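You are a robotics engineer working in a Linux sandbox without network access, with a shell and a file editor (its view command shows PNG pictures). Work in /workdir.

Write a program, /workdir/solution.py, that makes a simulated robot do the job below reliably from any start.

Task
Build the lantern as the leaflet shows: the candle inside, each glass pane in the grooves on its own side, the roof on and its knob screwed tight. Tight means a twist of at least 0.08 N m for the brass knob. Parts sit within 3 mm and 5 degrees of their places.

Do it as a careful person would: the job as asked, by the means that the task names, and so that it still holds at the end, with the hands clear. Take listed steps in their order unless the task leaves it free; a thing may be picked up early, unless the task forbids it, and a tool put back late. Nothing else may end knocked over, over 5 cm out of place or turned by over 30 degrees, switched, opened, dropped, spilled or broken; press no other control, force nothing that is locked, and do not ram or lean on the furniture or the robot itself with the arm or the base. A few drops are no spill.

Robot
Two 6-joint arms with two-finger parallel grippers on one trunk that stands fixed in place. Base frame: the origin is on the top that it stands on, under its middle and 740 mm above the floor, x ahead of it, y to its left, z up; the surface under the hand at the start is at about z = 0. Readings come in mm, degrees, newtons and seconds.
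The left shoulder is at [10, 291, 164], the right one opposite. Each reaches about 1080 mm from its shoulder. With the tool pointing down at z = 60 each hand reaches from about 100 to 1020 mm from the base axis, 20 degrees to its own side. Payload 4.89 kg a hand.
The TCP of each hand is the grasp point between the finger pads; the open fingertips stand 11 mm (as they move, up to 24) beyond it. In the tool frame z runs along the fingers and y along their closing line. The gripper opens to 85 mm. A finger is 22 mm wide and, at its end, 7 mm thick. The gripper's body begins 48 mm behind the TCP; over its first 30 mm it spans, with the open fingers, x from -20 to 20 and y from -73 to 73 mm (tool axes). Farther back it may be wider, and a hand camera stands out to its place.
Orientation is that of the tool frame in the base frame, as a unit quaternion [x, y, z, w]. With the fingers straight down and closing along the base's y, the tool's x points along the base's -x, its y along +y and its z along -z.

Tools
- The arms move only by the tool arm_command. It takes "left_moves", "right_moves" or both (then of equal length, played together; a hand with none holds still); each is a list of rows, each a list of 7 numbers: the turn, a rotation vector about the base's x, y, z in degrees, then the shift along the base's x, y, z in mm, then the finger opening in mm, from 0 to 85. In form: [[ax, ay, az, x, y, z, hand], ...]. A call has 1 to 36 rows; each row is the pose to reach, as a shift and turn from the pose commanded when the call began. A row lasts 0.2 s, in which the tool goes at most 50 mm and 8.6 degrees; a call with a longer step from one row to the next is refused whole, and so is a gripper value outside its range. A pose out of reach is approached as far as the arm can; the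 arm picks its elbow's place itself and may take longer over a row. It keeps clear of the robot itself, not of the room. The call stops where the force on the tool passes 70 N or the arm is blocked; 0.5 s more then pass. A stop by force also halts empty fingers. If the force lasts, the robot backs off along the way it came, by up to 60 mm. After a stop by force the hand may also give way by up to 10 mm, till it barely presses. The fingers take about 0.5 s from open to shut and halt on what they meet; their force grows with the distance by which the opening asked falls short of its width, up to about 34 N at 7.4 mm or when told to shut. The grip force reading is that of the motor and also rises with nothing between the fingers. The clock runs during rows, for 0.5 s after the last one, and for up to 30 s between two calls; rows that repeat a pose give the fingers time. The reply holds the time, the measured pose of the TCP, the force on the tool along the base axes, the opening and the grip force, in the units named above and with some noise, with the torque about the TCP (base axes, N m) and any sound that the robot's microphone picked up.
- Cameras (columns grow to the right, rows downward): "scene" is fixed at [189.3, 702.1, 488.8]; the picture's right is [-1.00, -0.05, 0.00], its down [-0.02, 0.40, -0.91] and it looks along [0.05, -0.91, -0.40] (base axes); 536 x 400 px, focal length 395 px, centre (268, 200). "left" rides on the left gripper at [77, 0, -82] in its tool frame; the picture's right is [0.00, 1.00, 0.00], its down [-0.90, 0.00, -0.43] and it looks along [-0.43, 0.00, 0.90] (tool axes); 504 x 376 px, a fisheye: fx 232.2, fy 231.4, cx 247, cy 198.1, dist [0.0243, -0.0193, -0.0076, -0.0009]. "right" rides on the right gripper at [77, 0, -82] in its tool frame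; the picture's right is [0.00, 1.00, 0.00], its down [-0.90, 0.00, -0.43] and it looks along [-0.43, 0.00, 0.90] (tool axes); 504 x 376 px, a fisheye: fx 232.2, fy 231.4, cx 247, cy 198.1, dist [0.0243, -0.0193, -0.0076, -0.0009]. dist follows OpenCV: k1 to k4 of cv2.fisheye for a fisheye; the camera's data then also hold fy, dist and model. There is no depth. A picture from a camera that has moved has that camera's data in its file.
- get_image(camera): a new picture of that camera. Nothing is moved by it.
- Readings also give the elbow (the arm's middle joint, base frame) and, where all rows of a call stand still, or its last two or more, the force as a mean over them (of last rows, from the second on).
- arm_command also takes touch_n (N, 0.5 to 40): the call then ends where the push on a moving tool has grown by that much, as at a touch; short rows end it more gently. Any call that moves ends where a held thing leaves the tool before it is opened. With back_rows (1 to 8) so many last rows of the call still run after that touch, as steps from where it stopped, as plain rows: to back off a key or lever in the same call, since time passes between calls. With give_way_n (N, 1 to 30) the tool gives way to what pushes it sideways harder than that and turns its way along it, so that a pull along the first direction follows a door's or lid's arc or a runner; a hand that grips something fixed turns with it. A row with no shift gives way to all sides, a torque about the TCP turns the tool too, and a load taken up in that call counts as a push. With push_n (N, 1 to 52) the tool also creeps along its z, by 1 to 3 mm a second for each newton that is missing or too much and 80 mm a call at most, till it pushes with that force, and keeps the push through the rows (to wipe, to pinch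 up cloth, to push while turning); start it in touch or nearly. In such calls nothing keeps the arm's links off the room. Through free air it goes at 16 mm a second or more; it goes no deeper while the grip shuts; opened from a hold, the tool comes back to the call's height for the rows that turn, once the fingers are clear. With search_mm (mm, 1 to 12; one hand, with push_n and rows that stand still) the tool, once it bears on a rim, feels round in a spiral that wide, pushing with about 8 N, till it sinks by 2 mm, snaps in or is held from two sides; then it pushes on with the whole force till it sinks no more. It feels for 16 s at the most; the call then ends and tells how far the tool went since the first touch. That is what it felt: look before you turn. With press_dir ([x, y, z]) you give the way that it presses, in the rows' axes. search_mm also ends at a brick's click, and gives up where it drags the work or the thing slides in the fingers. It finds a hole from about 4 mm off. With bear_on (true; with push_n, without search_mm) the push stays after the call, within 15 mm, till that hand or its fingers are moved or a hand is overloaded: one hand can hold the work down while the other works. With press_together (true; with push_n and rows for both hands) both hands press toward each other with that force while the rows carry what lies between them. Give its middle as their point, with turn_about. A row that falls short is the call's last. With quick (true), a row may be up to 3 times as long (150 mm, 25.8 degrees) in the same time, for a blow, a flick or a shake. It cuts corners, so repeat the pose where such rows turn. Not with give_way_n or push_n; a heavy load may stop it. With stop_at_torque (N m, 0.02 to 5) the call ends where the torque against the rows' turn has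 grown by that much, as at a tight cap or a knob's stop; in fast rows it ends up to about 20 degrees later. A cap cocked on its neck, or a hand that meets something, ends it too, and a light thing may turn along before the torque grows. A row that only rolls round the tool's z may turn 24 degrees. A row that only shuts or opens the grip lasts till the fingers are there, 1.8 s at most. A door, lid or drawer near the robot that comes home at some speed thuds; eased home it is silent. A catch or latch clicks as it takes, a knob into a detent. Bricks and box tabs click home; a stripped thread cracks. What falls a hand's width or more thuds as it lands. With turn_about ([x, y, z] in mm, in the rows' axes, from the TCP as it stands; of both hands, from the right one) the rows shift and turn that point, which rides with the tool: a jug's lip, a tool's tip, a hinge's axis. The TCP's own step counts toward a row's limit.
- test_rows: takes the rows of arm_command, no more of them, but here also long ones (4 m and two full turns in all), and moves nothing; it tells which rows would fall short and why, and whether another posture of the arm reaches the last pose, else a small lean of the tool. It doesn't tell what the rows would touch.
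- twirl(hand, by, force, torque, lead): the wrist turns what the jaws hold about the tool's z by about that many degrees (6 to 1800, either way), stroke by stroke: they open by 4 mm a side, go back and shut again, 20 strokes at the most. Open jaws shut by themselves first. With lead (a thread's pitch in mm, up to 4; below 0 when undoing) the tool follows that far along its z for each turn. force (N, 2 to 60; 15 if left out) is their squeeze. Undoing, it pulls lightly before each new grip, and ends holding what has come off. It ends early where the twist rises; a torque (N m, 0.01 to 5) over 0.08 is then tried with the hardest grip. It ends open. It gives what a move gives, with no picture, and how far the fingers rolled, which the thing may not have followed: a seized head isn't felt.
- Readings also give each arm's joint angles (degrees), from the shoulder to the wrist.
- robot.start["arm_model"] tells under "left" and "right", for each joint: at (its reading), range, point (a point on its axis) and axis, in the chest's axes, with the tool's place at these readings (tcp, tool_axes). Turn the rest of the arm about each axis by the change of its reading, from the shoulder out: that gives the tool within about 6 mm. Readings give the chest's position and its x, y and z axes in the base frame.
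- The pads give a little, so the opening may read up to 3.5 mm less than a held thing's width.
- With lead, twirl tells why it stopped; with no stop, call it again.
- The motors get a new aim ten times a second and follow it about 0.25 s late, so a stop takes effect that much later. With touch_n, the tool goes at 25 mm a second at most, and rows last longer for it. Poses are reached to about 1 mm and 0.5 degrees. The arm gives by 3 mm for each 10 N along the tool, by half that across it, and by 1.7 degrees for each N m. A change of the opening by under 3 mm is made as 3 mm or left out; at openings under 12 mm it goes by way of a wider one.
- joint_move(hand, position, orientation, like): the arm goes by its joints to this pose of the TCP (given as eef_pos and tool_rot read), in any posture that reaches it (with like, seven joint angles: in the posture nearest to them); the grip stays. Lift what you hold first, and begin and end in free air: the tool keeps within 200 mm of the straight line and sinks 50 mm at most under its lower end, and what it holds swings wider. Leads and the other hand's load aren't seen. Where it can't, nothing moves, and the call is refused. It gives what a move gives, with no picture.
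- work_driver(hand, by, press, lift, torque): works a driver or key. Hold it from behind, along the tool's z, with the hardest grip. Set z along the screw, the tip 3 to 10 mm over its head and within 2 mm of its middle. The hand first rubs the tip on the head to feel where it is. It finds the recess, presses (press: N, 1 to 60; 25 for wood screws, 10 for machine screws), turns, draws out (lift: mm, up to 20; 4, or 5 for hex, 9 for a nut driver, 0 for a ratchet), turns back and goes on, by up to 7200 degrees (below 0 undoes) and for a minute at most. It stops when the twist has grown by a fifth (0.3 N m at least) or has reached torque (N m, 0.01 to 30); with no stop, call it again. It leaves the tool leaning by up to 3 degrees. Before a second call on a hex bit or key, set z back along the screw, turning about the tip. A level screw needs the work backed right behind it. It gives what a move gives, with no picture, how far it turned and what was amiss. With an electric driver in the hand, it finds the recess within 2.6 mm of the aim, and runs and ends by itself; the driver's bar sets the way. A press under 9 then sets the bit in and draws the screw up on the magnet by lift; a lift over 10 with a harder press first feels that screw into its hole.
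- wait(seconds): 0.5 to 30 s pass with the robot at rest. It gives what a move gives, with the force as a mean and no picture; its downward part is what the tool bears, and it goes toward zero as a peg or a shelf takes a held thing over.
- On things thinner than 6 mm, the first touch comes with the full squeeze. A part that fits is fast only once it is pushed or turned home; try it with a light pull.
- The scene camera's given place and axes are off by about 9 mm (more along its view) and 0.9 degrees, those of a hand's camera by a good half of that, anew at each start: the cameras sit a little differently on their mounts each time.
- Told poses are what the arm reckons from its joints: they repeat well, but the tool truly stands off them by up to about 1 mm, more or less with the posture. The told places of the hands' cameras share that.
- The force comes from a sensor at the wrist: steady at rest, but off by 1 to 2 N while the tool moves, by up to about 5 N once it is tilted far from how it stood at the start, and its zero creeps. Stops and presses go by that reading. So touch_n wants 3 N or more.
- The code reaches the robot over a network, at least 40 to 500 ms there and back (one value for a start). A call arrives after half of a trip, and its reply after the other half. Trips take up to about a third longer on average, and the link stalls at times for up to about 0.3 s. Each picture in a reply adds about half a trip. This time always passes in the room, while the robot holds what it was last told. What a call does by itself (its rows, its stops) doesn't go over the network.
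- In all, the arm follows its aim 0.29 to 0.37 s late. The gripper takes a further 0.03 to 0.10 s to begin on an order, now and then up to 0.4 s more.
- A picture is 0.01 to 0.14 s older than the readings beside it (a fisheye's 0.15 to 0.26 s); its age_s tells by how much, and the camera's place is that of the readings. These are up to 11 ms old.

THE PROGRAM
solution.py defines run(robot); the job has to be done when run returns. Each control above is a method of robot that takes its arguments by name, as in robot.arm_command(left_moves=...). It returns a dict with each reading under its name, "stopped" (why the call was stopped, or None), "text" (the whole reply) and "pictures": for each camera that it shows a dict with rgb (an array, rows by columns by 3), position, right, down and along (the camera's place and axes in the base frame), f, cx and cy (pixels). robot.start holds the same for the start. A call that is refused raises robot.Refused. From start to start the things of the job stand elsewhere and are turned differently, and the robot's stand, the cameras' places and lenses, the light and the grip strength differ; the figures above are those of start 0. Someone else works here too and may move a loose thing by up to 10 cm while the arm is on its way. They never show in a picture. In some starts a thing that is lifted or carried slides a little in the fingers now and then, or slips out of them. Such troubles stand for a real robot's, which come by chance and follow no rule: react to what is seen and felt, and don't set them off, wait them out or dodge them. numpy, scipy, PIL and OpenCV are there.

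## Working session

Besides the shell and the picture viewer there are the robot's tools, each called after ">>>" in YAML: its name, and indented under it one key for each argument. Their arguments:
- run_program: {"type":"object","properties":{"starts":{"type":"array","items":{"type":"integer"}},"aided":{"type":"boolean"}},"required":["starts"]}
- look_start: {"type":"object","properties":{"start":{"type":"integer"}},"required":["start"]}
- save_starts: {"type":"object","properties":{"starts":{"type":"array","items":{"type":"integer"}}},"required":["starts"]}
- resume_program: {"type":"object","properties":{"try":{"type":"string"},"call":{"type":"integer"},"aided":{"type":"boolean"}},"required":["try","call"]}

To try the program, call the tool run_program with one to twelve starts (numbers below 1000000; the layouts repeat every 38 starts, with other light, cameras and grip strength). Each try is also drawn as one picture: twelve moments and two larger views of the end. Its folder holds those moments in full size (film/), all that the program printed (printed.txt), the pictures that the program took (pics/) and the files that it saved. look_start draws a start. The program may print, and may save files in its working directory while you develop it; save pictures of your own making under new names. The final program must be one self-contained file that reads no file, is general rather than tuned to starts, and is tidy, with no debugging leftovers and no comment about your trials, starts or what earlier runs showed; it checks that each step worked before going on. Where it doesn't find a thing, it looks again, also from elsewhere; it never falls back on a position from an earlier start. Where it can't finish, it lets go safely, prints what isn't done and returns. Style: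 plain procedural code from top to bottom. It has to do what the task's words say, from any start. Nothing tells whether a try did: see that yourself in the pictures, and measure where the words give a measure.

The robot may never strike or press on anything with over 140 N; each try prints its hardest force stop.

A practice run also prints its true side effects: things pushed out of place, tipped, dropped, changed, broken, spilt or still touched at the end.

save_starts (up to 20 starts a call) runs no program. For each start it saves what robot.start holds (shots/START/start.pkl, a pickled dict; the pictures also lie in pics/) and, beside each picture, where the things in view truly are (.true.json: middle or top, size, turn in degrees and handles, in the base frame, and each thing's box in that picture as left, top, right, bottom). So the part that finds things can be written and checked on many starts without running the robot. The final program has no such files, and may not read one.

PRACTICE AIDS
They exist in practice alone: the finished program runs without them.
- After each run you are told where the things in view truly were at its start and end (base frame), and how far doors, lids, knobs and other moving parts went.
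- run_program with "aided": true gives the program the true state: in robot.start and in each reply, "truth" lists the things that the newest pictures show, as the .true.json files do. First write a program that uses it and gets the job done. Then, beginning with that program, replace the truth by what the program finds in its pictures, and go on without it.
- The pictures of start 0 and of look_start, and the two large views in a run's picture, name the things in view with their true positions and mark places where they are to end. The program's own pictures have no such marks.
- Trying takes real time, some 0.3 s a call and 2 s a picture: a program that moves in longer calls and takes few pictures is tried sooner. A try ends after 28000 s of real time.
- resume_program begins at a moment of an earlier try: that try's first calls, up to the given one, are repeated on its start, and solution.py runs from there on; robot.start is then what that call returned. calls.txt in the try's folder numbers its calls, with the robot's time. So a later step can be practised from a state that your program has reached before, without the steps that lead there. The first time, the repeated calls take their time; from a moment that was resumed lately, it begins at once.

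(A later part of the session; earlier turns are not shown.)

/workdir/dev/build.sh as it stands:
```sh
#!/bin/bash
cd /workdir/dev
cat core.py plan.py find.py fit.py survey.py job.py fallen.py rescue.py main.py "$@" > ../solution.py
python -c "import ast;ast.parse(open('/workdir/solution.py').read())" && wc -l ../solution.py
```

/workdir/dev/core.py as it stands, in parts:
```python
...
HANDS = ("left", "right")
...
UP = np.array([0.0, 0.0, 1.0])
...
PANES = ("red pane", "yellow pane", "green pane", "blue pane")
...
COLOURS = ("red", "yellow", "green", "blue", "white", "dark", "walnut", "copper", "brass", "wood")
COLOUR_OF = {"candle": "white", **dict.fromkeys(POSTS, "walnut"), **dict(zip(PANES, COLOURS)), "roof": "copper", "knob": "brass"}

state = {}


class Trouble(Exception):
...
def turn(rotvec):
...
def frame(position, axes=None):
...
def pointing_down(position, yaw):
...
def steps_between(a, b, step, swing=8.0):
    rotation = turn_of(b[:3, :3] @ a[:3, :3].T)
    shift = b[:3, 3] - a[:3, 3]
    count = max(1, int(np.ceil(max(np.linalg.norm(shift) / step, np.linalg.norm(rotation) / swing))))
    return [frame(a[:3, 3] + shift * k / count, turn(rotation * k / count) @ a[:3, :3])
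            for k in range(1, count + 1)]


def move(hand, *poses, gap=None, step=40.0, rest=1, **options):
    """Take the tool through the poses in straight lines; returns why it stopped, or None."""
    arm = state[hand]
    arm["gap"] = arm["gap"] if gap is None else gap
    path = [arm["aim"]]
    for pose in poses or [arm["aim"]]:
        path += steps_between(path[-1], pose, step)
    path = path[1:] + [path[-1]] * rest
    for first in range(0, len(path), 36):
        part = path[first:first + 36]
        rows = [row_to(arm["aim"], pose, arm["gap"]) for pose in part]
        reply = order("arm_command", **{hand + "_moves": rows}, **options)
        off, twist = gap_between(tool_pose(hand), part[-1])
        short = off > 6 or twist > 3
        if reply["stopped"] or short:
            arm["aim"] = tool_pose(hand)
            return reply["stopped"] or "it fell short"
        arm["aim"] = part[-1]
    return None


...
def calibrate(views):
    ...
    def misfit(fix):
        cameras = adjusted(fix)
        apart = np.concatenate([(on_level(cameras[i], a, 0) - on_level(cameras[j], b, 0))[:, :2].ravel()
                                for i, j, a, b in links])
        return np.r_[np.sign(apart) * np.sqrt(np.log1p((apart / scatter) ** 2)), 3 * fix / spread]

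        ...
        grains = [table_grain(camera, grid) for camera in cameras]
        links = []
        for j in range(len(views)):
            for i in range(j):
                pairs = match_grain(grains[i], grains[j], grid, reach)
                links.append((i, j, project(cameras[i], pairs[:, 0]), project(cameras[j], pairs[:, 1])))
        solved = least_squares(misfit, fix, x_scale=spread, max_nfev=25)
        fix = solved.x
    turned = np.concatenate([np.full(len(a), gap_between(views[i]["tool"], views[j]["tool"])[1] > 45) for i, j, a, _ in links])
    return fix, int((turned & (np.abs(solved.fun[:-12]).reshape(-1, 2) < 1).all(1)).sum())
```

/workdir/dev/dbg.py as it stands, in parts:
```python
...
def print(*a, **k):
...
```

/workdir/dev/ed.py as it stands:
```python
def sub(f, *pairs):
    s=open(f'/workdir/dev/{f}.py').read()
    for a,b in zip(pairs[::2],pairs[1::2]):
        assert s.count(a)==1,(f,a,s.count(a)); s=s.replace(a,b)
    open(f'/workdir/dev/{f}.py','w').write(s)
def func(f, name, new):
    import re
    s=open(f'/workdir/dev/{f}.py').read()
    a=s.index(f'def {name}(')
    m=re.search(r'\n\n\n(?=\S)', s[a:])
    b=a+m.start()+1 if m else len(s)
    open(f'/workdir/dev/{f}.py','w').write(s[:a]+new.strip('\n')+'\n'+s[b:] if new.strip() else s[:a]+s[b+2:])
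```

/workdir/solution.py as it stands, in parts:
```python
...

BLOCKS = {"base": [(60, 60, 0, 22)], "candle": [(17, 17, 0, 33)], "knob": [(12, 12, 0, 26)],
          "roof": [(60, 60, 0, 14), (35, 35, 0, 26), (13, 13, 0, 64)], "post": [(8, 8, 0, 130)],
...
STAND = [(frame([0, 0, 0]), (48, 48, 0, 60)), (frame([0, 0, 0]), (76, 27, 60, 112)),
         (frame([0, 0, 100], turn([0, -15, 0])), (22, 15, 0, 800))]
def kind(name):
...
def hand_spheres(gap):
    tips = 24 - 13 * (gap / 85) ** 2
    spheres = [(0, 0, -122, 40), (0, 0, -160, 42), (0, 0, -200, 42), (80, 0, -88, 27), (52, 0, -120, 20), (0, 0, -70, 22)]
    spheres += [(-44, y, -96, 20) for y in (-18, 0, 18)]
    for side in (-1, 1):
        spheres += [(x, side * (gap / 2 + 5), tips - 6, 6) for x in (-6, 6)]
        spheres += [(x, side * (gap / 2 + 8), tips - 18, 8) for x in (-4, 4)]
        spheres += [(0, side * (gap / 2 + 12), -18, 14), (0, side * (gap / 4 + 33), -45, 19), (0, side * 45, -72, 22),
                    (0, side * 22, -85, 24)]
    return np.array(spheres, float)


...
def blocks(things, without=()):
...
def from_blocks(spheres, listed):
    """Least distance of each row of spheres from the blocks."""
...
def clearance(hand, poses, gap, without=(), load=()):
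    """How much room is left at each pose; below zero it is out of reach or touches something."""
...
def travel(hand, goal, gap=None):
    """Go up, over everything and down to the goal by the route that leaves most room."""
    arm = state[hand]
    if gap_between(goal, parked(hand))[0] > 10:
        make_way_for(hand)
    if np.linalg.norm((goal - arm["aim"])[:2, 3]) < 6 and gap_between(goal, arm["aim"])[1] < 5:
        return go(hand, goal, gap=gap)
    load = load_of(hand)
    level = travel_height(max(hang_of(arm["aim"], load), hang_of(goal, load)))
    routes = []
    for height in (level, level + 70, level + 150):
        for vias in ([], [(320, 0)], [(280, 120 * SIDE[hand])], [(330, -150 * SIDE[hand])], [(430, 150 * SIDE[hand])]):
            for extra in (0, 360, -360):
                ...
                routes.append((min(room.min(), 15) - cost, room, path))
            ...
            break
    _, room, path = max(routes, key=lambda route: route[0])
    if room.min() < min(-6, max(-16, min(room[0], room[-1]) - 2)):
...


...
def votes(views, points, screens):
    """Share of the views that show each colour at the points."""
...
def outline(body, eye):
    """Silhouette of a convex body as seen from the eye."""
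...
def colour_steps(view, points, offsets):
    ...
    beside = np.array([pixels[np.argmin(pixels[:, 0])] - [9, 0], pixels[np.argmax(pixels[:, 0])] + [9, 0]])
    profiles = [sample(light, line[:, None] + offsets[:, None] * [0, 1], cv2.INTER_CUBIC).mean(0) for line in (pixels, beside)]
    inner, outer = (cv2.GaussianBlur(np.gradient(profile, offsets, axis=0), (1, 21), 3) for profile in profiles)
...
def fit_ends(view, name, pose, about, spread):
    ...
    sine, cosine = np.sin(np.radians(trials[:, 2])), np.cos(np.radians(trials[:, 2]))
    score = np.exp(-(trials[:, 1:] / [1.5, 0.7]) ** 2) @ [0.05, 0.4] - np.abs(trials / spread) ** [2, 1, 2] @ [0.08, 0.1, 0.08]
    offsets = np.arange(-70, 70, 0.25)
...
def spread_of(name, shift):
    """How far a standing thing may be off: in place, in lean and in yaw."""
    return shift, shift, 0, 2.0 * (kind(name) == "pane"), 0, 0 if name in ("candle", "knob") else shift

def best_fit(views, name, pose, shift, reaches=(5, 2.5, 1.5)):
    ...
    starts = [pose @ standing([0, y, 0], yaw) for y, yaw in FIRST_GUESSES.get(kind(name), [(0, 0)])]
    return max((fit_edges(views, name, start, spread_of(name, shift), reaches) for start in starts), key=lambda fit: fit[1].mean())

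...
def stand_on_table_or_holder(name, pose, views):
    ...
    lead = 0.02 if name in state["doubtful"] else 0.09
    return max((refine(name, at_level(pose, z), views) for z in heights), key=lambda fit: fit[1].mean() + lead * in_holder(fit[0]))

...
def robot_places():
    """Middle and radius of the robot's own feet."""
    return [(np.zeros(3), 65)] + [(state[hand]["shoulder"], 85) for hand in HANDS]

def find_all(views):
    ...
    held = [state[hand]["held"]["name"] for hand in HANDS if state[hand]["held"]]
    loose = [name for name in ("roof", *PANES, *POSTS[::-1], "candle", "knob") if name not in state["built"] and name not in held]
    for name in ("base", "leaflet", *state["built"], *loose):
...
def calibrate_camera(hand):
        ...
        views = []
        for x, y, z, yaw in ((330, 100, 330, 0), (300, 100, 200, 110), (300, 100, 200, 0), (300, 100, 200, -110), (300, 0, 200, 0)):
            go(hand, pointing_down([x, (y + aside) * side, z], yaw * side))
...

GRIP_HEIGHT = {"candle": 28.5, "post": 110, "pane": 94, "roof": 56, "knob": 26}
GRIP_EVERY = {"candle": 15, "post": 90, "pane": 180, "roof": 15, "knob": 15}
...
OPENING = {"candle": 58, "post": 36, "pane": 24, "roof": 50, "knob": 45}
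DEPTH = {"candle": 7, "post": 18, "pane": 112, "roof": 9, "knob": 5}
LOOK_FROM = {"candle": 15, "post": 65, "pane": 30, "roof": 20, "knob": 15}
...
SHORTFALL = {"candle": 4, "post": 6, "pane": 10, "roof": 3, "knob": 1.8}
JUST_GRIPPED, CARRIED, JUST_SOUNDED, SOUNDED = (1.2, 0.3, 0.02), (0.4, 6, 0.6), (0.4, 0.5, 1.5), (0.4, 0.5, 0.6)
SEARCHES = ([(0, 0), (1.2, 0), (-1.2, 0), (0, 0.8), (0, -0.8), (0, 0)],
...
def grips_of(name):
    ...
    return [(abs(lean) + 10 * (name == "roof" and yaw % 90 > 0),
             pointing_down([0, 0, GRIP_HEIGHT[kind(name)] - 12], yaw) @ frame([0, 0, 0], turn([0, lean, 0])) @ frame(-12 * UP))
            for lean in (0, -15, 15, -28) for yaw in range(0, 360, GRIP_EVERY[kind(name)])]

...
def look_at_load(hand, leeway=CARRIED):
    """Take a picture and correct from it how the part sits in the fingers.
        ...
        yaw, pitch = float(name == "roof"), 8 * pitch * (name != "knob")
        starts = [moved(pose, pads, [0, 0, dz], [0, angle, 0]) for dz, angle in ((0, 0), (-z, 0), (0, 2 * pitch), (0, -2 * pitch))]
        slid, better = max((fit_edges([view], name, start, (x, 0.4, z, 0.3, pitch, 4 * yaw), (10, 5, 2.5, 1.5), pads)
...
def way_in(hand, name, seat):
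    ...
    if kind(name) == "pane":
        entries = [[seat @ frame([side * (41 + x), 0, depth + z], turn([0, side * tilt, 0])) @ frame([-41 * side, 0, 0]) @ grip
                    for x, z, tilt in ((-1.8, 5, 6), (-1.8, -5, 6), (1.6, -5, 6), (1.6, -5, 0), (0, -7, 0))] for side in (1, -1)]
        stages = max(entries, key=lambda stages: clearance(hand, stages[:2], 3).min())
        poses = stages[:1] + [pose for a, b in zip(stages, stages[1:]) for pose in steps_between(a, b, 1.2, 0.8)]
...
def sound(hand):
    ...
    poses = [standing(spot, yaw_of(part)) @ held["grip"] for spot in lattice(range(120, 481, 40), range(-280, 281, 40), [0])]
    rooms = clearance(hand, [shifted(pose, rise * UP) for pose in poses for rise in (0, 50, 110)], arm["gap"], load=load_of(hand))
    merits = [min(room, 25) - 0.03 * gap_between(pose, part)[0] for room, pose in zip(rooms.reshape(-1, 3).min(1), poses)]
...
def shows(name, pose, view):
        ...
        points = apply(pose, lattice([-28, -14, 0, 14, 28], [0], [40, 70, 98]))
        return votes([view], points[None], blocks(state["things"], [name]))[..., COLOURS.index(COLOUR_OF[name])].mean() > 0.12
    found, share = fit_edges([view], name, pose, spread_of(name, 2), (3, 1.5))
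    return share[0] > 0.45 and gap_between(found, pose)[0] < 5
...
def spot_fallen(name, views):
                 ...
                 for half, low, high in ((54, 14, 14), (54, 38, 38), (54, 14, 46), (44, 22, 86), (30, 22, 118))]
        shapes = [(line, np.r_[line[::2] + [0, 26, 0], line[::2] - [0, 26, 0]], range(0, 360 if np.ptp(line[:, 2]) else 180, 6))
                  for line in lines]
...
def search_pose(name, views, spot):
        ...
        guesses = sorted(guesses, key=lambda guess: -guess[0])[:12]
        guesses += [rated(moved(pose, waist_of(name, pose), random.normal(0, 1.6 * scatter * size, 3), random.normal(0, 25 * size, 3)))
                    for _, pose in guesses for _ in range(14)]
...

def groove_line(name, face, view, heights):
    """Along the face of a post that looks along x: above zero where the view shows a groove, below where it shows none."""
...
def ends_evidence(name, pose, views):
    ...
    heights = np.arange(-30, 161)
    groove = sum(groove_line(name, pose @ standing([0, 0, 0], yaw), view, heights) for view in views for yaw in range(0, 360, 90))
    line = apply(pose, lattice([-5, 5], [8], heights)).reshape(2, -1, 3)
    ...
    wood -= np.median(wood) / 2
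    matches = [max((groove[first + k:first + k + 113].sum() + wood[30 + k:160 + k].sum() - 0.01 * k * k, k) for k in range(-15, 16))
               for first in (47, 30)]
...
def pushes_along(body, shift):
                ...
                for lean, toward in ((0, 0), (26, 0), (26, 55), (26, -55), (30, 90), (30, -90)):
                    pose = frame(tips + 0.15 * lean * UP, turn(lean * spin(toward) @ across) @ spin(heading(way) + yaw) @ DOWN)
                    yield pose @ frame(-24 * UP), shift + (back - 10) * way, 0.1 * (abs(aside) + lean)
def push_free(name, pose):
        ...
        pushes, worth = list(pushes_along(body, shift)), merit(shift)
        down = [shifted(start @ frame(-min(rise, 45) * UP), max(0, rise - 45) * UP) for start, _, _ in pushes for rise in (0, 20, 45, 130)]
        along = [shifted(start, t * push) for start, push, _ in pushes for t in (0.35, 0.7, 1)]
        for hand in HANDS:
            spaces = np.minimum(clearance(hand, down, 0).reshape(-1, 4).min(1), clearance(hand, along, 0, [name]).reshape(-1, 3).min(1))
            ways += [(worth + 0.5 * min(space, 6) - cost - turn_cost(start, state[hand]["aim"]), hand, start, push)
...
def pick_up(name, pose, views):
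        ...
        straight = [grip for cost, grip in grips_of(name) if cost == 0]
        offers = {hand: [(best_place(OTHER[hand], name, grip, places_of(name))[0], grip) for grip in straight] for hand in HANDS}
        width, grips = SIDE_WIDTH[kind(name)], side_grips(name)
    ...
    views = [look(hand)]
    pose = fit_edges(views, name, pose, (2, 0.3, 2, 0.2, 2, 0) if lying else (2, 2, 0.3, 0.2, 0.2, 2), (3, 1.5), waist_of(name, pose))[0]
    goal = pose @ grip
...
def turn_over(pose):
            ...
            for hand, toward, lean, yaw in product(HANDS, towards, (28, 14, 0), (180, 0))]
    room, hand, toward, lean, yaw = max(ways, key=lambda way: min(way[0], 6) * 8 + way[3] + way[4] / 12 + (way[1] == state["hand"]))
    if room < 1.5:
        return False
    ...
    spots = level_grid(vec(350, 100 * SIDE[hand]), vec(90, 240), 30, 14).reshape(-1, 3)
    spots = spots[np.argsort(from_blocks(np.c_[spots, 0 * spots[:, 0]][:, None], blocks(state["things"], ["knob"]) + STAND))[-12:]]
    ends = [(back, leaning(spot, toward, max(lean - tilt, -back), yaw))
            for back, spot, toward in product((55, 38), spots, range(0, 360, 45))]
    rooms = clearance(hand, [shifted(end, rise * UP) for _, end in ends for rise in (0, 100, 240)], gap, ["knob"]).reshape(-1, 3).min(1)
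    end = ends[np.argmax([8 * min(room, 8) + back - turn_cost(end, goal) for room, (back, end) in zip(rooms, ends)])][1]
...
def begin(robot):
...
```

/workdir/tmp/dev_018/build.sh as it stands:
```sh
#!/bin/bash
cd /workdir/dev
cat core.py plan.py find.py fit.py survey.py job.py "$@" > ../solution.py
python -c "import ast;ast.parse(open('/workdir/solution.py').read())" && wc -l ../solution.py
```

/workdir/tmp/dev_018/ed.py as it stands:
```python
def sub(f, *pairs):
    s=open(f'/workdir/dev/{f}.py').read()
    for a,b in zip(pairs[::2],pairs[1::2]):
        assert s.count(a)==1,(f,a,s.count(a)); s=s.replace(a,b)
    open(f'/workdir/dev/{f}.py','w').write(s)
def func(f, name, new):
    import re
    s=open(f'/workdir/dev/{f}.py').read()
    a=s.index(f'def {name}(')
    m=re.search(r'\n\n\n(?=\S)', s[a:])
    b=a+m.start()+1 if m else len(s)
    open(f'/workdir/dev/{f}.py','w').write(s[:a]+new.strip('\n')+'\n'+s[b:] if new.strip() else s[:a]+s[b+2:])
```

```bash
cd /workdir/dev; cp ../solution.py ../tmp/before.py; python - <<'E'
from ed import *
def brk(f, *pairs):
    """Break the line that holds `head + tail` between them, aligned with the enclosing bracket."""
    s=open(f'{f}.py').read()
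    for head,tail in zip(pairs[::2],pairs[1::2]):
        assert s.count(head+' '+tail)==1,(f,head,s.count(head+' '+tail))
        i=s.index(head+' '+tail)+len(head)
        # enclosing bracket
        depth=0; j=i-1
        while True:
            c=s[j]
            if c in ')]}': depth+=1
            elif c in '([{':
                if depth==0: break
                depth-=1
            j-=1
        col=j-s.rfind('\n',0,j)
        s=s[:i]+'\n'+' '*col+s[i+1:]
    open(f'{f}.py','w').write(s)
brk('core','**dict(zip(PANES, COLOURS)),','"roof"','views[j]["tool"])[1] > 45)','for i, j')
brk('fit','cv2.INTER_CUBIC).mean(0)','for line in')
sub('fit','''    score = np.exp(-(trials[:, 1:] / [1.5, 0.7]) ** 2) @ [0.05, 0.4] - np.abs(trials / spread) ** [2, 1, 2] @ [0.08, 0.1, 0.08]''',
'''    score = (np.exp(-(trials[:, 1:] / [1.5, 0.7]) ** 2) @ [0.05, 0.4]
             - np.abs(trials / spread) ** [2, 1, 2] @ [0.08, 0.1, 0.08])''')
brk('survey','for start in starts),','key=lambda','for z in heights),','key=lambda','"candle", "knob")','if name not in state["built"]','(300, 100, 200, 0),','(300, 100, 200, -110)')
sub('job','''             pointing_down([0, 0, GRIP_HEIGHT[kind(name)] - 12], yaw) @ frame([0, 0, 0], turn([0, lean, 0])) @ frame(-12 * UP))''',
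'''             pointing_down([0, 0, GRIP_HEIGHT[kind(name)] - 12], yaw)
             @ frame([0, 0, 0], turn([0, lean, 0])) @ frame(-12 * UP))''',
'''turn([0, side * tilt, 0])) @ frame([-41 * side, 0, 0]) @ grip
''','''turn([0, side * tilt, 0]))
                    @ frame([-41 * side, 0, 0]) @ grip
''',
'''        return votes([view], points[None], blocks(state["things"], [name]))[..., COLOURS.index(COLOUR_OF[name])].mean() > 0.12''',
'''        seen = votes([view], points[None], blocks(state["things"], [name]))
        return seen[..., COLOURS.index(COLOUR_OF[name])].mean() > 0.12''')
brk('job','[0, angle, 0])','for dz, angle','(1.6, -5, 0), (0, -7, 0))]','for side in','for rise in (0, 50, 110)],','arm["gap"]')
brk('fallen','line[::2] - [0, 26, 0]],','range(0, 360','random.normal(0, 1.6 * scatter * size, 3),','random.normal(0, 25','view, heights)','for view in views for yaw','- 0.01 * k * k, k)','for k in range')
brk('rescue','frame(tips + 0.15 * lean * UP,','turn(lean','max(0, rise - 45) * UP)','for start, _, _','.reshape(-1, 4).min(1),','clearance(hand, along','for grip in straight]','for hand in HANDS','(2, 2, 0.3, 0.2, 0.2, 2),','(3, 1.5)')
sub('rescue','''    room, hand, toward, lean, yaw = max(ways, key=lambda way: min(way[0], 6) * 8 + way[3] + way[4] / 12 + (way[1] == state["hand"]))''',
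'''    room, hand, toward, lean, yaw = max(
        ways, key=lambda way: min(way[0], 6) * 8 + way[3] + way[4] / 12 + (way[1] == state["hand"]))''',
'''    spots = spots[np.argsort(from_blocks(np.c_[spots, 0 * spots[:, 0]][:, None], blocks(state["things"], ["knob"]) + STAND))[-12:]]''',
'''    openness = from_blocks(np.c_[spots, 0 * spots[:, 0]][:, None], blocks(state["things"], ["knob"]) + STAND)
    spots = spots[np.argsort(openness)[-12:]]''')
brk('rescue','for rise in (0, 100, 240)],','gap, ["knob"]')
s=open('core.py').read()
open('core.py','w').write('''"""Build the glass lantern in the leaflet's order: candle, four posts, the red, yellow, green and blue pane, roof, knob.

The hand cameras are calibrated on the table's grain and find the parts by colour and outline. Each part is
gripped from above, felt into its place and looked at there; a part that was moved or has fallen is found anew.
Lengths are in mm and angles in degrees. A pose is a 4 x 4 matrix; that of a part stands at the middle of its foot.
"""
'''+s)
sub('core','''
state = {}
''','''
# What is known of the robot and the table; begin() fills it in.
state = {}
''')
sub('plan','BLOCKS = {','# Blocks around each kind of thing: half its length, half its width, its lowest and its highest z.\nBLOCKS = {')
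sub('job','''GRIP_HEIGHT = {''','''# Where a part is gripped, at which turns of the hand, how wide it is there and how far the fingers open for it.
GRIP_HEIGHT = {''','''DEPTH = {"candle": 7''','''# How deep it goes in, from how high its place is looked at, the force of a touch, the step of a search,
# and how far above its seat it counts as in.
DEPTH = {"candle": 7''','''JUST_GRIPPED, CARRIED''','''# Leeways for look_at_load(), and the offsets that are tried when a part does not go in at once.
JUST_GRIPPED, CARRIED''')
E
./build.sh; diff <(python -c "import ast;print(ast.unparse(ast.parse(open('/workdir/tmp/before.py').read())))") <(python -c "import ast;print(ast.unparse(ast.parse(open('/workdir/solution.py').read())))"); awk 'length>125' ../solution.py | wc -l; sed -n 1,35p ../solution.py
```

```text
1904 ../solution.py
0a1,6
> """Build the glass lantern in the leaflet's order: candle, four posts, the red, yellow, green and blue pane, roof, knob.
> 
> The hand cameras are calibrated on the table's grain and find the parts by colour and outline. Each part is
> gripped from above, felt into its place and looked at there; a part that was moved or has fallen is found anew.
> Lengths are in mm and angles in degrees. A pose is a 4 x 4 matrix; that of a part stands at the middle of its foot.
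> """
1081c1087,1088
<         return votes([view], points[None], blocks(state['things'], [name]))[..., COLOURS.index(COLOUR_OF[name])].mean() > 0.12
---
>         seen = votes([view], points[None], blocks(state['things'], [name]))
>         return seen[..., COLOURS.index(COLOUR_OF[name])].mean() > 0.12
1428c1435,1436
<     spots = spots[np.argsort(from_blocks(np.c_[spots, 0 * spots[:, 0]][:, None], blocks(state['things'], ['knob']) + STAND))[-12:]]
---
>     openness = from_blocks(np.c_[spots, 0 * spots[:, 0]][:, None], blocks(state['things'], ['knob']) + STAND)
>     spots = spots[np.argsort(openness)[-12:]]
0
"""Build the glass lantern in the leaflet's order: candle, four posts, the red, yellow, green and blue pane, roof, knob.

The hand cameras are calibrated on the table's grain and find the parts by colour and outline. Each part is
gripped from above, felt into its place and looked at there; a part that was moved or has fallen is found anew.
Lengths are in mm and angles in degrees. A pose is a 4 x 4 matrix; that of a part stands at the middle of its foot.
"""
from itertools import product

import cv2
import numpy as np
from scipy.ndimage import gaussian_filter1d
from scipy.optimize import least_squares
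from scipy.spatial.transform import Rotation

HANDS = ("left", "right")
SIDE = {"left": 1, "right": -1}
OTHER = {"left": "right", "right": "left"}
DOWN = np.diag([-1.0, 1.0, -1.0])
UP = np.array([0.0, 0.0, 1.0])
CAMERA_AT = np.array([77.0, 0.0, -82.0])

PANES = ("red pane", "yellow pane", "green pane", "blue pane")
POSTS = ("post 1", "post 2", "post 3", "post 4")
PARTS = ("candle", *POSTS, *PANES, "roof", "knob")
COLOURS = ("red", "yellow", "green", "blue", "white", "dark", "walnut", "copper", "brass", "wood")
COLOUR_OF = {"candle": "white", **dict.fromkeys(POSTS, "walnut"), **dict(zip(PANES, COLOURS)),
             "roof": "copper", "knob": "brass"}

# What is known of the robot and the table; begin() fills it in.
state = {}


class Trouble(Exception):
    """A step did not work out."""
```

```bash
cd /workdir; cp solution.py tmp/clean_066.py
```

```text
(no output)
```

>>> run_program:
  starts: [300,301,302,303,304,305,306,307,308,309,310,311]

```text
start 300: the program ran to its end; ended at 1059 s after 550 calls; force stops 0; side effects: none; picture: runs/066_start300/film.png
truly, at the start (base frame, mm): lantern base middle [419.0, -158.0, 15.0], turned 179.0 degrees; grooved post middle [363.0, -263.0, 71.0], turned 91.0 degrees; grooved post middle [364.0, -311.0, 71.0], turned -179.0 degrees; grooved post middle [365.0, -359.0, 71.0], turned 91.0 degrees; grooved post middle [366.0, -407.0, 71.0], turned -179.0 degrees; battery candle middle [259.0, -531.0, 17.0], turned -38.0 degrees; glass pane middle [112.0, 19.0, 60.0], turned -98.0 degrees; glass pane middle [238.0, 94.0, 60.0], turned -63.0 degrees; glass pane middle [128.0, 132.0, 60.0], turned -98.0 degrees; glass pane middle [293.0, -6.0, 60.0], turned -63.0 degrees; copper roof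 middle [244.0, -286.0, 32.0], turned 88.0 degrees; brass knob middle [182.0, -147.0, 13.0], turned -17.0 degrees; lantern leaflet middle [632.0, -114.0, 133.0], turned -82.0 degrees; post holder middle [364.0, -335.0, 11.0], turned -89.0 degrees; pane holder middle [265.0, 44.0, 10.0], turned -63.0 degrees
truly, at the end (base frame, mm): lantern base middle [419.0, -158.0, 15.0], turned 167.0 degrees; grooved post middle [365.0, -191.0, 69.0], turned -13.0 degrees; grooved post middle [385.0, -104.0, 69.0], turned -102.0 degrees; grooved post middle [473.0, -124.0, 69.0], turned 167.0 degrees; glass pane middle [375.0, -147.0, 76.0], turned -103.0 degrees; copper roof middle [419.0, -158.0, 157.0], turned 78.0 degrees; brass knob middle [419.0, -158.0, 191.0], turned -53.0 degrees
The lantern is built and its knob is tight.

start 301: the program ran to its end; ended at 1151 s after 531 calls; force stops 0; side effects: none; picture: runs/066_start301/film.png
truly, at the start (base frame, mm): lantern base middle [398.0, -132.0, 15.0], turned -163.0 degrees; grooved post middle [446.0, -306.0, 71.0], turned 78.0 degrees; grooved post middle [436.0, -353.0, 71.0], turned 168.0 degrees; grooved post middle [427.0, -400.0, 71.0], turned 78.0 degrees; grooved post middle [417.0, -447.0, 71.0], turned 168.0 degrees; battery candle middle [237.0, -97.0, 17.0], turned 146.0 degrees; glass pane middle [169.0, 36.0, 60.0], turned -73.0 degrees; glass pane middle [348.0, 135.0, 60.0], turned -109.0 degrees; glass pane middle [137.0, 145.0, 60.0], turned -73.0 degrees; glass pane middle [313.0, 27.0, 60.0], turned -109.0 degrees; copper roof middle [259.0, -460.0, 32.0], turned 58.0 degrees; brass knob middle [246.0, -318.0, 13.0], turned 167.0 degrees; lantern leaflet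 middle [617.0, -56.0, 133.0], turned -90.0 degrees; post holder middle [431.0, -377.0, 11.0], turned -102.0 degrees; pane holder middle [331.0, 81.0, 10.0], turned -109.0 degrees
truly, at the end (base frame, mm): lantern base middle [398.0, -132.0, 15.0], turned -175.0 degrees; glass pane middle [353.0, -136.0, 76.0], turned 95.0 degrees; copper roof middle [398.0, -133.0, 157.0], turned 6.0 degrees; brass knob middle [398.0, -133.0, 191.0], turned 180.0 degrees
The lantern is built and its knob is tight.

start 302: the program ran to its end; ended at 1101 s after 538 calls; force stops 0; side effects: none; picture: runs/066_start302/film.png
truly, at the start (base frame, mm): lantern base middle [348.0, -36.0, 15.0], turned -104.0 degrees; grooved post middle [361.0, -176.0, 71.0], turned 104.0 degrees; grooved post middle [372.0, -222.0, 71.0], turned -166.0 degrees; grooved post middle [384.0, -269.0, 71.0], turned 104.0 degrees; grooved post middle [395.0, -316.0, 71.0], turned -166.0 degrees; battery candle middle [154.0, 12.0, 17.0], turned -99.0 degrees; glass pane middle [256.0, 174.0, 60.0], turned -96.0 degrees; glass pane middle [413.0, 256.0, 60.0], turned -115.0 degrees; glass pane middle [267.0, 287.0, 60.0], turned -96.0 degrees; glass pane middle [366.0, 152.0, 60.0], turned -115.0 degrees; copper roof middle [187.0, -224.0, 32.0], turned 176.0 degrees; brass knob middle [224.0, 43.0, 13.0], turned -108.0 degrees; lantern leaflet middle [622.0, 16.0, 133.0], turned -96.0 degrees; pane holder middle [389.0, 204.0, 10.0], turned -115.0 degrees; post holder middle [378.0, -246.0, 11.0], turned -76.0 degrees; pane holder middle [260.0, 231.0, 10.0], turned -96.0 degrees
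truly, at the end (base frame, mm): lantern base middle [349.0, -36.0, 15.0], turned -105.0 degrees; grooved post middle [317.0, 19.0, 69.0], turned -104.0 degrees; grooved post middle [404.0, -4.0, 69.0], turned 165.0 degrees; grooved post middle [294.0, -68.0, 69.0], turned -15.0 degrees; glass pane middle [360.0, 8.0, 76.0], turned 166.0 degrees; glass pane middle [305.0, -25.0, 76.0], turned 75.0 degrees; copper roof middle [349.0, -36.0, 157.0], turned 166.0 degrees; brass knob middle [349.0, -36.0, 191.0], turned -88.0 degrees
The lantern is built and its knob is tight.

start 303: the program ran to its end; ended at 1015 s after 535 calls; force stops 0; side effects: none; picture: runs/066_start303/film.png
truly, at the start (base frame, mm): lantern base middle [178.0, -63.0, 15.0], turned 35.0 degrees; grooved post middle [347.0, -101.0, 71.0], turned 99.0 degrees; grooved post middle [355.0, -149.0, 71.0], turned -171.0 degrees; grooved post middle [363.0, -196.0, 71.0], turned 99.0 degrees; grooved post middle [370.0, -243.0, 71.0], turned -171.0 degrees; battery candle middle [142.0, 129.0, 17.0], turned -63.0 degrees; glass pane middle [264.0, 94.0, 60.0], turned -85.0 degrees; glass pane middle [396.0, 244.0, 60.0], turned -94.0 degrees; glass pane middle [253.0, 207.0, 60.0], turned -85.0 degrees; glass pane middle [391.0, 130.0, 60.0], turned -94.0 degrees; copper roof middle [91.0, -248.0, 32.0], turned 151.0 degrees; brass knob middle [487.0, -381.0, 13.0], turned -85.0 degrees; lantern leaflet middle [603.0, -104.0, 133.0], turned -72.0 degrees; pane holder middle [393.0, 187.0, 10.0], turned -94.0 degrees; post holder middle [359.0, -172.0, 11.0], turned -81.0 degrees; pane holder middle [257.0, 150.0, 10.0], turned -85.0 degrees
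truly, at the end (base frame, mm): lantern base middle [178.0, -63.0, 15.0], turned 34.0 degrees; grooved post middle [241.0, -75.0, 69.0], turned 125.0 degrees; grooved post middle [116.0, -51.0, 69.0], turned -56.0 degrees; grooved post middle [167.0, -125.0, 69.0], turned 34.0 degrees; grooved post middle [190.0, 0.0, 69.0], turned -145.0 degrees; battery candle middle [179.0, -63.0, 39.0], turned -88.0 degrees; glass pane middle [204.0, -100.0, 76.0], turned -145.0 degrees; glass pane middle [215.0, -37.0, 76.0], turned 125.0 degrees; glass pane middle [153.0, -26.0, 76.0], turned 35.0 degrees; glass pane middle [141.0, -89.0, 76.0], turned 125.0 degrees; copper roof middle [178.0, -63.0, 157.0], turned -145.0 degrees; brass knob middle [178.0, -63.0, 191.0], turned -48.0 degrees
The lantern is built and its knob is tight.

start 304: the program ran to its end; ended at 1138 s after 528 calls; force stops 0; side effects: none; picture: runs/066_start304/film.png
truly, at the start (base frame, mm): lantern base middle [328.0, -80.0, 15.0], turned -77.0 degrees; grooved post middle [401.0, -240.0, 71.0], turned 82.0 degrees; grooved post middle [394.0, -288.0, 71.0], turned 172.0 degrees; grooved post middle [387.0, -335.0, 71.0], turned 82.0 degrees; grooved post middle [380.0, -383.0, 71.0], turned 172.0 degrees; battery candle middle [198.0, -81.0, 17.0], turned 166.0 degrees; glass pane middle [130.0, 69.0, 60.0], turned -91.0 degrees; glass pane middle [255.0, 194.0, 60.0], turned -75.0 degrees; glass pane middle [132.0, 183.0, 60.0], turned -91.0 degrees; glass pane middle [287.0, 85.0, 60.0], turned -75.0 degrees; copper roof middle [213.0, -368.0, 32.0], turned -139.0 degrees; brass knob middle [397.0, -447.0, 13.0], turned 119.0 degrees; lantern leaflet middle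 [601.0, -19.0, 133.0], turned -98.0 degrees; post holder middle [390.0, -312.0, 11.0], turned -98.0 degrees; pane holder middle [271.0, 140.0, 10.0], turned -75.0 degrees
truly, at the end (base frame, mm): lantern base middle [328.0, -80.0, 15.0], turned -77.0 degrees; grooved post middle [274.0, -46.0, 69.0], turned -76.0 degrees; grooved post middle [361.0, -25.0, 69.0], turned -167.0 degrees; glass pane middle [317.0, -36.0, 76.0], turned 14.0 degrees; glass pane middle [284.0, -90.0, 76.0], turned -77.0 degrees; copper roof middle [328.0, -80.0, 157.0], turned -76.0 degrees; brass knob middle [328.0, -80.0, 191.0], turned -37.0 degrees
The lantern is built and its knob is tight.

start 305: the program ran to its end; ended at 1051 s after 525 calls; force stops 0; side effects: none; picture: runs/066_start305/film.png
truly, at the start (base frame, mm): lantern base middle [231.0, -83.0, 15.0], turned -30.0 degrees; grooved post middle [403.0, -126.0, 71.0], turned 107.0 degrees; grooved post middle [417.0, -172.0, 71.0], turned -163.0 degrees; grooved post middle [432.0, -218.0, 71.0], turned 107.0 degrees; grooved post middle [446.0, -263.0, 71.0], turned -163.0 degrees; battery candle middle [424.0, -51.0, 17.0], turned -78.0 degrees; glass pane middle [181.0, 72.0, 60.0], turned -84.0 degrees; glass pane middle [301.0, 323.0, 60.0], turned -98.0 degrees; glass pane middle [168.0, 186.0, 60.0], turned -84.0 degrees; glass pane middle [289.0, 209.0, 60.0], turned -98.0 degrees; copper roof middle [240.0, -268.0, 32.0], turned -124.0 degrees; brass knob middle [327.0, 77.0, 13.0], turned -52.0 degrees; lantern leaflet middle [641.0, -62.0, 133.0], turned -93.0 degrees; post holder middle [424.0, -195.0, 11.0], turned -73.0 degrees; pane holder middle [295.0, 266.0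, 10.0], turned -98.0 degrees
truly, at the end (base frame, mm): lantern base middle [231.0, -84.0, 15.0], turned -42.0 degrees; grooved post middle [228.0, -20.0, 69.0], turned -132.0 degrees; grooved post middle [295.0, -80.0, 69.0], turned 139.0 degrees; grooved post middle [168.0, -87.0, 69.0], turned -42.0 degrees; glass pane middle [261.0, -50.0, 76.0], turned 138.0 degrees; glass pane middle [198.0, -54.0, 76.0], turned 49.0 degrees; copper roof middle [231.0, -84.0, 157.0], turned -131.0 degrees; brass knob middle [231.0, -84.0, 191.0], turned -57.0 degrees
The lantern is built and its knob is tight.

start 306: the program ran to its end; ended at 1017 s after 609 calls; force stops 0; side effects: none; picture: runs/066_start306/film.png
truly, at the start (base frame, mm): lantern base middle [368.0, -22.0, 15.0], turned -86.0 degrees; grooved post middle [316.0, -147.0, 71.0], turned 128.0 degrees; grooved post middle [346.0, -185.0, 71.0], turned -142.0 degrees; grooved post middle [375.0, -223.0, 71.0], turned 128.0 degrees; grooved post middle [405.0, -261.0, 71.0], turned -142.0 degrees; battery candle middle [163.0, 48.0, 17.0], turned -11.0 degrees; glass pane middle [164.0, 259.0, 60.0], turned -103.0 degrees; glass pane middle [327.0, 224.0, 60.0], turned -110.0 degrees; glass pane middle [190.0, 370.0, 60.0], turned -103.0 degrees; glass pane middle [292.0, 116.0, 60.0], turned -110.0 degrees; copper roof middle [184.0, -227.0, 32.0], turned 175.0 degrees; lantern leaflet middle [596.0, 18.0, 133.0], turned -98.0 degrees; post holder middle [360.0, -204.0, 11.0], turned -52.0 degrees; pane holder middle [309.0, 170.0, 10.0], turned -110.0 degrees
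truly, at the end (base frame, mm): lantern base middle [368.0, -22.0, 15.0], turned -86.0 degrees; grooved post middle [320.0, 20.0, 69.0], turned -86.0 degrees; grooved post middle [409.0, 27.0, 69.0], turned -175.0 degrees; grooved post middle [326.0, -70.0, 69.0], turned 5.0 degrees; glass pane middle [364.0, 23.0, 76.0], turned -176.0 degrees; glass pane middle [323.0, -25.0, 76.0], turned 94.0 degrees; copper roof middle [368.0, -22.0, 157.0], turned -176.0 degrees; brass knob middle [55.0, 42.0, 13.0], turned 31.0 degrees
At the roof: the base is not where it was.
At the knob: the left arm stopped: stopped in row 5 (left hand): the held thing left the tool; the commanded pose is now the measured one.
At the knob: no arm can get at the knob.
At the knob: no free way for the left arm.
At the knob: no free way for the left arm.
At the knob: no free way for the left arm.
At the knob: no free way for the left arm.
At the knob: no free way for the left arm.
At the knob: no free way for the left arm.
At the knob: no free way for the left arm.
At the knob: no free way for the left arm.
At the knob: no free way for the left arm.
At the knob: no free way for the left arm.
Not done: these parts are not in the lantern: knob
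Not done: the knob is not screwed tight.

start 307: the program ran to its end; ended at 976 s after 523 calls; force stops 0; side effects: none; picture: runs/066_start307/film.png
truly, at the start (base frame, mm): lantern base middle [216.0, 68.0, 15.0], turned 129.0 degrees; grooved post middle [397.0, -56.0, 71.0], turned 101.0 degrees; grooved post middle [406.0, -103.0, 71.0], turned -169.0 degrees; grooved post middle [415.0, -150.0, 71.0], turned 101.0 degrees; grooved post middle [425.0, -197.0, 71.0], turned -169.0 degrees; battery candle middle [442.0, 117.0, 17.0], turned 39.0 degrees; glass pane middle [277.0, 264.0, 60.0], turned -67.0 degrees; glass pane middle [412.0, 351.0, 60.0], turned -102.0 degrees; glass pane middle [232.0, 369.0, 60.0], turned -67.0 degrees; glass pane middle [390.0, 239.0, 60.0], turned -102.0 degrees; copper roof middle [248.0, -169.0, 32.0], turned -97.0 degrees; brass knob middle [360.0, 114.0, 13.0], turned -32.0 degrees; lantern leaflet middle [634.0, -38.0, 133.0], turned -80.0 degrees; post holder middle [411.0, -126.0, 11.0], turned -79.0 degrees; pane holder middle [401.0, 295.0, 10.0], turned -102.0 degrees; picture slat middle [415.0, 835.0, 54.0], turned -90.0 degrees
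truly, at the end (base frame, mm): lantern base middle [217.0, 69.0, 15.0], turned 126.0 degrees; grooved post middle [154.0, 79.0, 69.0], turned -54.0 degrees; grooved post middle [279.0, 59.0, 69.0], turned 126.0 degrees; grooved post middle [227.0, 132.0, 69.0], turned -143.0 degrees; grooved post middle [207.0, 6.0, 69.0], turned 36.0 degrees; battery candle middle [216.0, 70.0, 39.0], turned 15.0 degrees; glass pane middle [244.0, 33.0, 76.0], turned 36.0 degrees; glass pane middle [254.0, 95.0, 76.0], turned 126.0 degrees; glass pane middle [190.0, 106.0, 76.0], turned 36.0 degrees; glass pane middle [180.0, 42.0, 76.0], turned 126.0 degrees; copper roof middle [217.0, 69.0, 157.0], turned -53.0 degrees; brass knob middle [217.0, 69.0, 191.0], turned -169.0 degrees
The lantern is built and its knob is tight.

start 308: the program ran to its end; ended at 974 s after 517 calls; force stops 0; side effects: none; picture: runs/066_start308/film.png
truly, at the start (base frame, mm): lantern base middle [184.0, -25.0, 15.0], turned 136.0 degrees; grooved post middle [391.0, -66.0, 71.0], turned 83.0 degrees; grooved post middle [385.0, -114.0, 71.0], turned 173.0 degrees; grooved post middle [379.0, -162.0, 71.0], turned 83.0 degrees; grooved post middle [374.0, -209.0, 71.0], turned 173.0 degrees; battery candle middle [436.0, 36.0, 17.0], turned -73.0 degrees; glass pane middle [195.0, 245.0, 60.0], turned -91.0 degrees; glass pane middle [396.0, 362.0, 60.0], turned -89.0 degrees; glass pane middle [198.0, 359.0, 60.0], turned -91.0 degrees; glass pane middle [401.0, 248.0, 60.0], turned -89.0 degrees; copper roof middle [147.0, -232.0, 32.0], turned -154.0 degrees; brass knob middle [340.0, -294.0, 13.0], turned 127.0 degrees; lantern leaflet middle [641.0,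 45.0, 133.0], turned -84.0 degrees; pane holder middle [399.0, 305.0, 10.0], turned -89.0 degrees; post holder middle [382.0, -138.0, 11.0], turned -97.0 degrees; pane holder middle [195.0, 302.0, 10.0], turned -91.0 degrees
truly, at the end (base frame, mm): lantern base middle [182.0, -26.0, 15.0], turned 131.0 degrees; grooved post middle [118.0, -22.0, 69.0], turned -49.0 degrees; grooved post middle [246.0, -31.0, 69.0], turned 131.0 degrees; grooved post middle [177.0, -90.0, 69.0], turned 42.0 degrees; glass pane middle [211.0, -60.0, 76.0], turned -139.0 degrees; glass pane middle [148.0, -56.0, 76.0], turned 131.0 degrees; copper roof middle [182.0, -26.0, 157.0], turned -139.0 degrees; brass knob middle [182.0, -26.0, 191.0], turned 110.0 degrees
The lantern is built and its knob is tight.

start 309: the program ran to its end; ended at 1058 s after 560 calls; force stops 0; side effects: none; picture: runs/066_start309/film.png
truly, at the start (base frame, mm): lantern base middle [299.0, 53.0, 15.0], turned -172.0 degrees; grooved post middle [380.0, -121.0, 71.0], turned 101.0 degrees; grooved post middle [389.0, -168.0, 71.0], turned -169.0 degrees; grooved post middle [398.0, -215.0, 71.0], turned 101.0 degrees; grooved post middle [407.0, -262.0, 71.0], turned -169.0 degrees; battery candle middle [240.0, -140.0, 17.0], turned -114.0 degrees; glass pane middle [164.0, 166.0, 60.0], turned -71.0 degrees; glass pane middle [277.0, 309.0, 60.0], turned -94.0 degrees; glass pane middle [130.0, 275.0, 60.0], turned -71.0 degrees; glass pane middle [271.0, 195.0, 60.0], turned -94.0 degrees; copper roof middle [188.0, -287.0, 32.0], turned 137.0 degrees; brass knob middle [402.0, 108.0, 13.0], turned 67.0 degrees; pane holder middle [274.0, 252.0, 10.0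], turned -94.0 degrees; lantern leaflet middle [593.0, 27.0, 133.0], turned -79.0 degrees; post holder middle [394.0, -192.0, 11.0], turned -79.0 degrees; pane holder middle [146.0, 220.0, 10.0], turned -71.0 degrees
truly, at the end (base frame, mm): lantern base middle [298.0, 53.0, 15.0], turned 177.0 degrees; grooved post middle [341.0, 6.0, 69.0], turned 88.0 degrees; grooved post middle [255.0, 100.0, 69.0], turned -93.0 degrees; grooved post middle [251.0, 10.0, 69.0], turned -3.0 degrees; grooved post middle [345.0, 96.0, 69.0], turned 178.0 degrees; glass pane middle [296.0, 7.0, 76.0], turned -2.0 degrees; glass pane middle [300.0, 98.0, 76.0], turned 178.0 degrees; glass pane middle [253.0, 54.0, 76.0], turned 88.0 degrees; copper roof middle [298.0, 53.0, 157.0], turned 178.0 degrees; brass knob middle [298.0, 53.0, 191.0], turned -170.0 degrees
At the candle: the candle is not where it was.
The lantern is built and its knob is tight.

start 310: the program ran to its end; ended at 1165 s after 632 calls; force stops 0; side effects: none; picture: runs/066_start310/film.png
truly, at the start (base frame, mm): lantern base middle [277.0, -13.0, 15.0], turned 125.0 degrees; grooved post middle [423.0, -75.0, 71.0], turned 93.0 degrees; grooved post middle [426.0, -123.0, 71.0], turned -177.0 degrees; grooved post middle [429.0, -171.0, 71.0], turned 93.0 degrees; grooved post middle [431.0, -219.0, 71.0], turned -177.0 degrees; battery candle middle [402.0, 82.0, 17.0], turned -93.0 degrees; glass pane middle [199.0, 235.0, 60.0], turned -88.0 degrees; glass pane middle [289.0, 336.0, 60.0], turned -83.0 degrees; glass pane middle [195.0, 349.0, 60.0], turned -88.0 degrees; glass pane middle [306.0, 223.0, 60.0], turned -83.0 degrees; copper roof middle [206.0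, -240.0, 32.0], turned 27.0 degrees; brass knob middle [381.0, 200.0, 13.0], turned -54.0 degrees; post holder middle [427.0, -147.0, 11.0], turned -87.0 degrees; lantern leaflet middle [619.0, 143.0, 133.0], turned -82.0 degrees; pane holder middle [297.0, 280.0, 10.0], turned -83.0 degrees; pane holder middle [196.0, 292.0, 10.0], turned -88.0 degrees
truly, at the end (base frame, mm): lantern base middle [277.0, -14.0, 15.0], turned 119.0 degrees; grooved post middle [215.0, 3.0, 69.0], turned -61.0 degrees; grooved post middle [338.0, -31.0, 69.0], turned 119.0 degrees; grooved post middle [294.0, 47.0, 69.0], turned -150.0 degrees; grooved post middle [260.0, -76.0, 69.0], turned 29.0 degrees; battery candle middle [277.0, -14.0, 39.0], turned -124.0 degrees; glass pane middle [299.0, -54.0, 76.0], turned 30.0 degrees; glass pane middle [316.0, 8.0, 76.0], turned -60.0 degrees; glass pane middle [254.0, 25.0, 76.0], turned 30.0 degrees; glass pane middle [237.0, -37.0, 76.0], turned 120.0 degrees; copper roof middle [277.0, -14.0, 157.0], turned 120.0 degrees; brass knob middle [277.0, -14.0, 191.0], turned -140.0 degrees
At the yellow pane: the yellow pane is not where it was.
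At the yellow pane: the yellow pane is not where it was.
The lantern is built and its knob is tight.

start 311: the program ran to its end; ended at 1093 s after 591 calls; force stops 0; side effects: none; picture: runs/066_start311/film.png
truly, at the start (base frame, mm): lantern base middle [357.0, -20.0, 15.0], turned -117.0 degrees; grooved post middle [380.0, -220.0, 71.0], turned 67.0 degrees; grooved post middle [361.0, -264.0, 71.0], turned 157.0 degrees; grooved post middle [342.0, -309.0, 71.0], turned 67.0 degrees; grooved post middle [323.0, -353.0, 71.0], turned 157.0 degrees; battery candle middle [164.0, -45.0, 17.0], turned -176.0 degrees; glass pane middle [202.0, 78.0, 60.0], turned -58.0 degrees; glass pane middle [322.0, 272.0, 60.0], turned -54.0 degrees; glass pane middle [142.0, 175.0, 60.0], turned -58.0 degrees; glass pane middle [391.0, 181.0, 60.0], turned -54.0 degrees; copper roof middle [117.0, -212.0, 32.0], turned 45.0 degrees; brass knob middle [109.0, -30.0, 13.0], turned -160.0 degrees; lantern leaflet middle [620.0, 10.0, 133.0], turned -78.0 degrees; pane holder middle [357.0, 227.0, 10.0], turned -54.0 degrees; post holder middle [351.0, -287.0, 11.0], turned -113.0 degrees
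truly, at the end (base frame, mm): lantern base middle [357.0, -19.0, 15.0], turned -128.0 degrees; grooved post middle [293.0, -27.0, 69.0], turned -38.0 degrees; grooved post middle [349.0, 44.0, 69.0], turned -128.0 degrees; grooved post middle [364.0, -83.0, 69.0], turned 53.0 degrees; glass pane middle [321.0, 9.0, 76.0], turned 52.0 degrees; glass pane middle [329.0, -55.0, 76.0], turned 142.0 degrees; copper roof middle [356.0, -19.0, 157.0], turned 53.0 degrees; brass knob middle [356.0, -19.0, 191.0], turned 20.0 degrees
At the knob: the knob is not to be seen in its place.
At the knob: cannot make out how the knob lies.
The lantern is built and its knob is tight.
```

```bash
cd /workdir; cmp solution.py tmp/clean_066.py && echo same; ls runs/066_start306 runs/066_start306/pics | head -20; ls runs/066_start306/pics | tail -12; tail -5 runs/066_start306/calls.txt; tail -4 runs/066_start306/printed.txt
```

```text
same
runs/066_start306:
calls.txt
film
film.png
pics
printed.txt
solution.py

runs/066_start306/pics:
000_left.json
000_left.png
000_right.json
000_right.png
000_scene.json
000_scene.png
007_left.json
007_left.png
011_left.json
011_left.png
015_left.json
626_right.json
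626_right.png
631_right.json
631_right.png
635_right.json
635_right.png
641_left.json
641_left.png
645_left.json
645_left.png
649_left.json
649_left.png
605 1006.2 s wait
606 1008.4 s wait
607 1010.5 s wait
608 1012.9 s arm_command
609 1016.6 s arm_command
At the knob: no free way for the left arm.
At the knob: no free way for the left arm.
Not done: these parts are not in the lantern: knob
Not done: the knob is not screwed tight.
```

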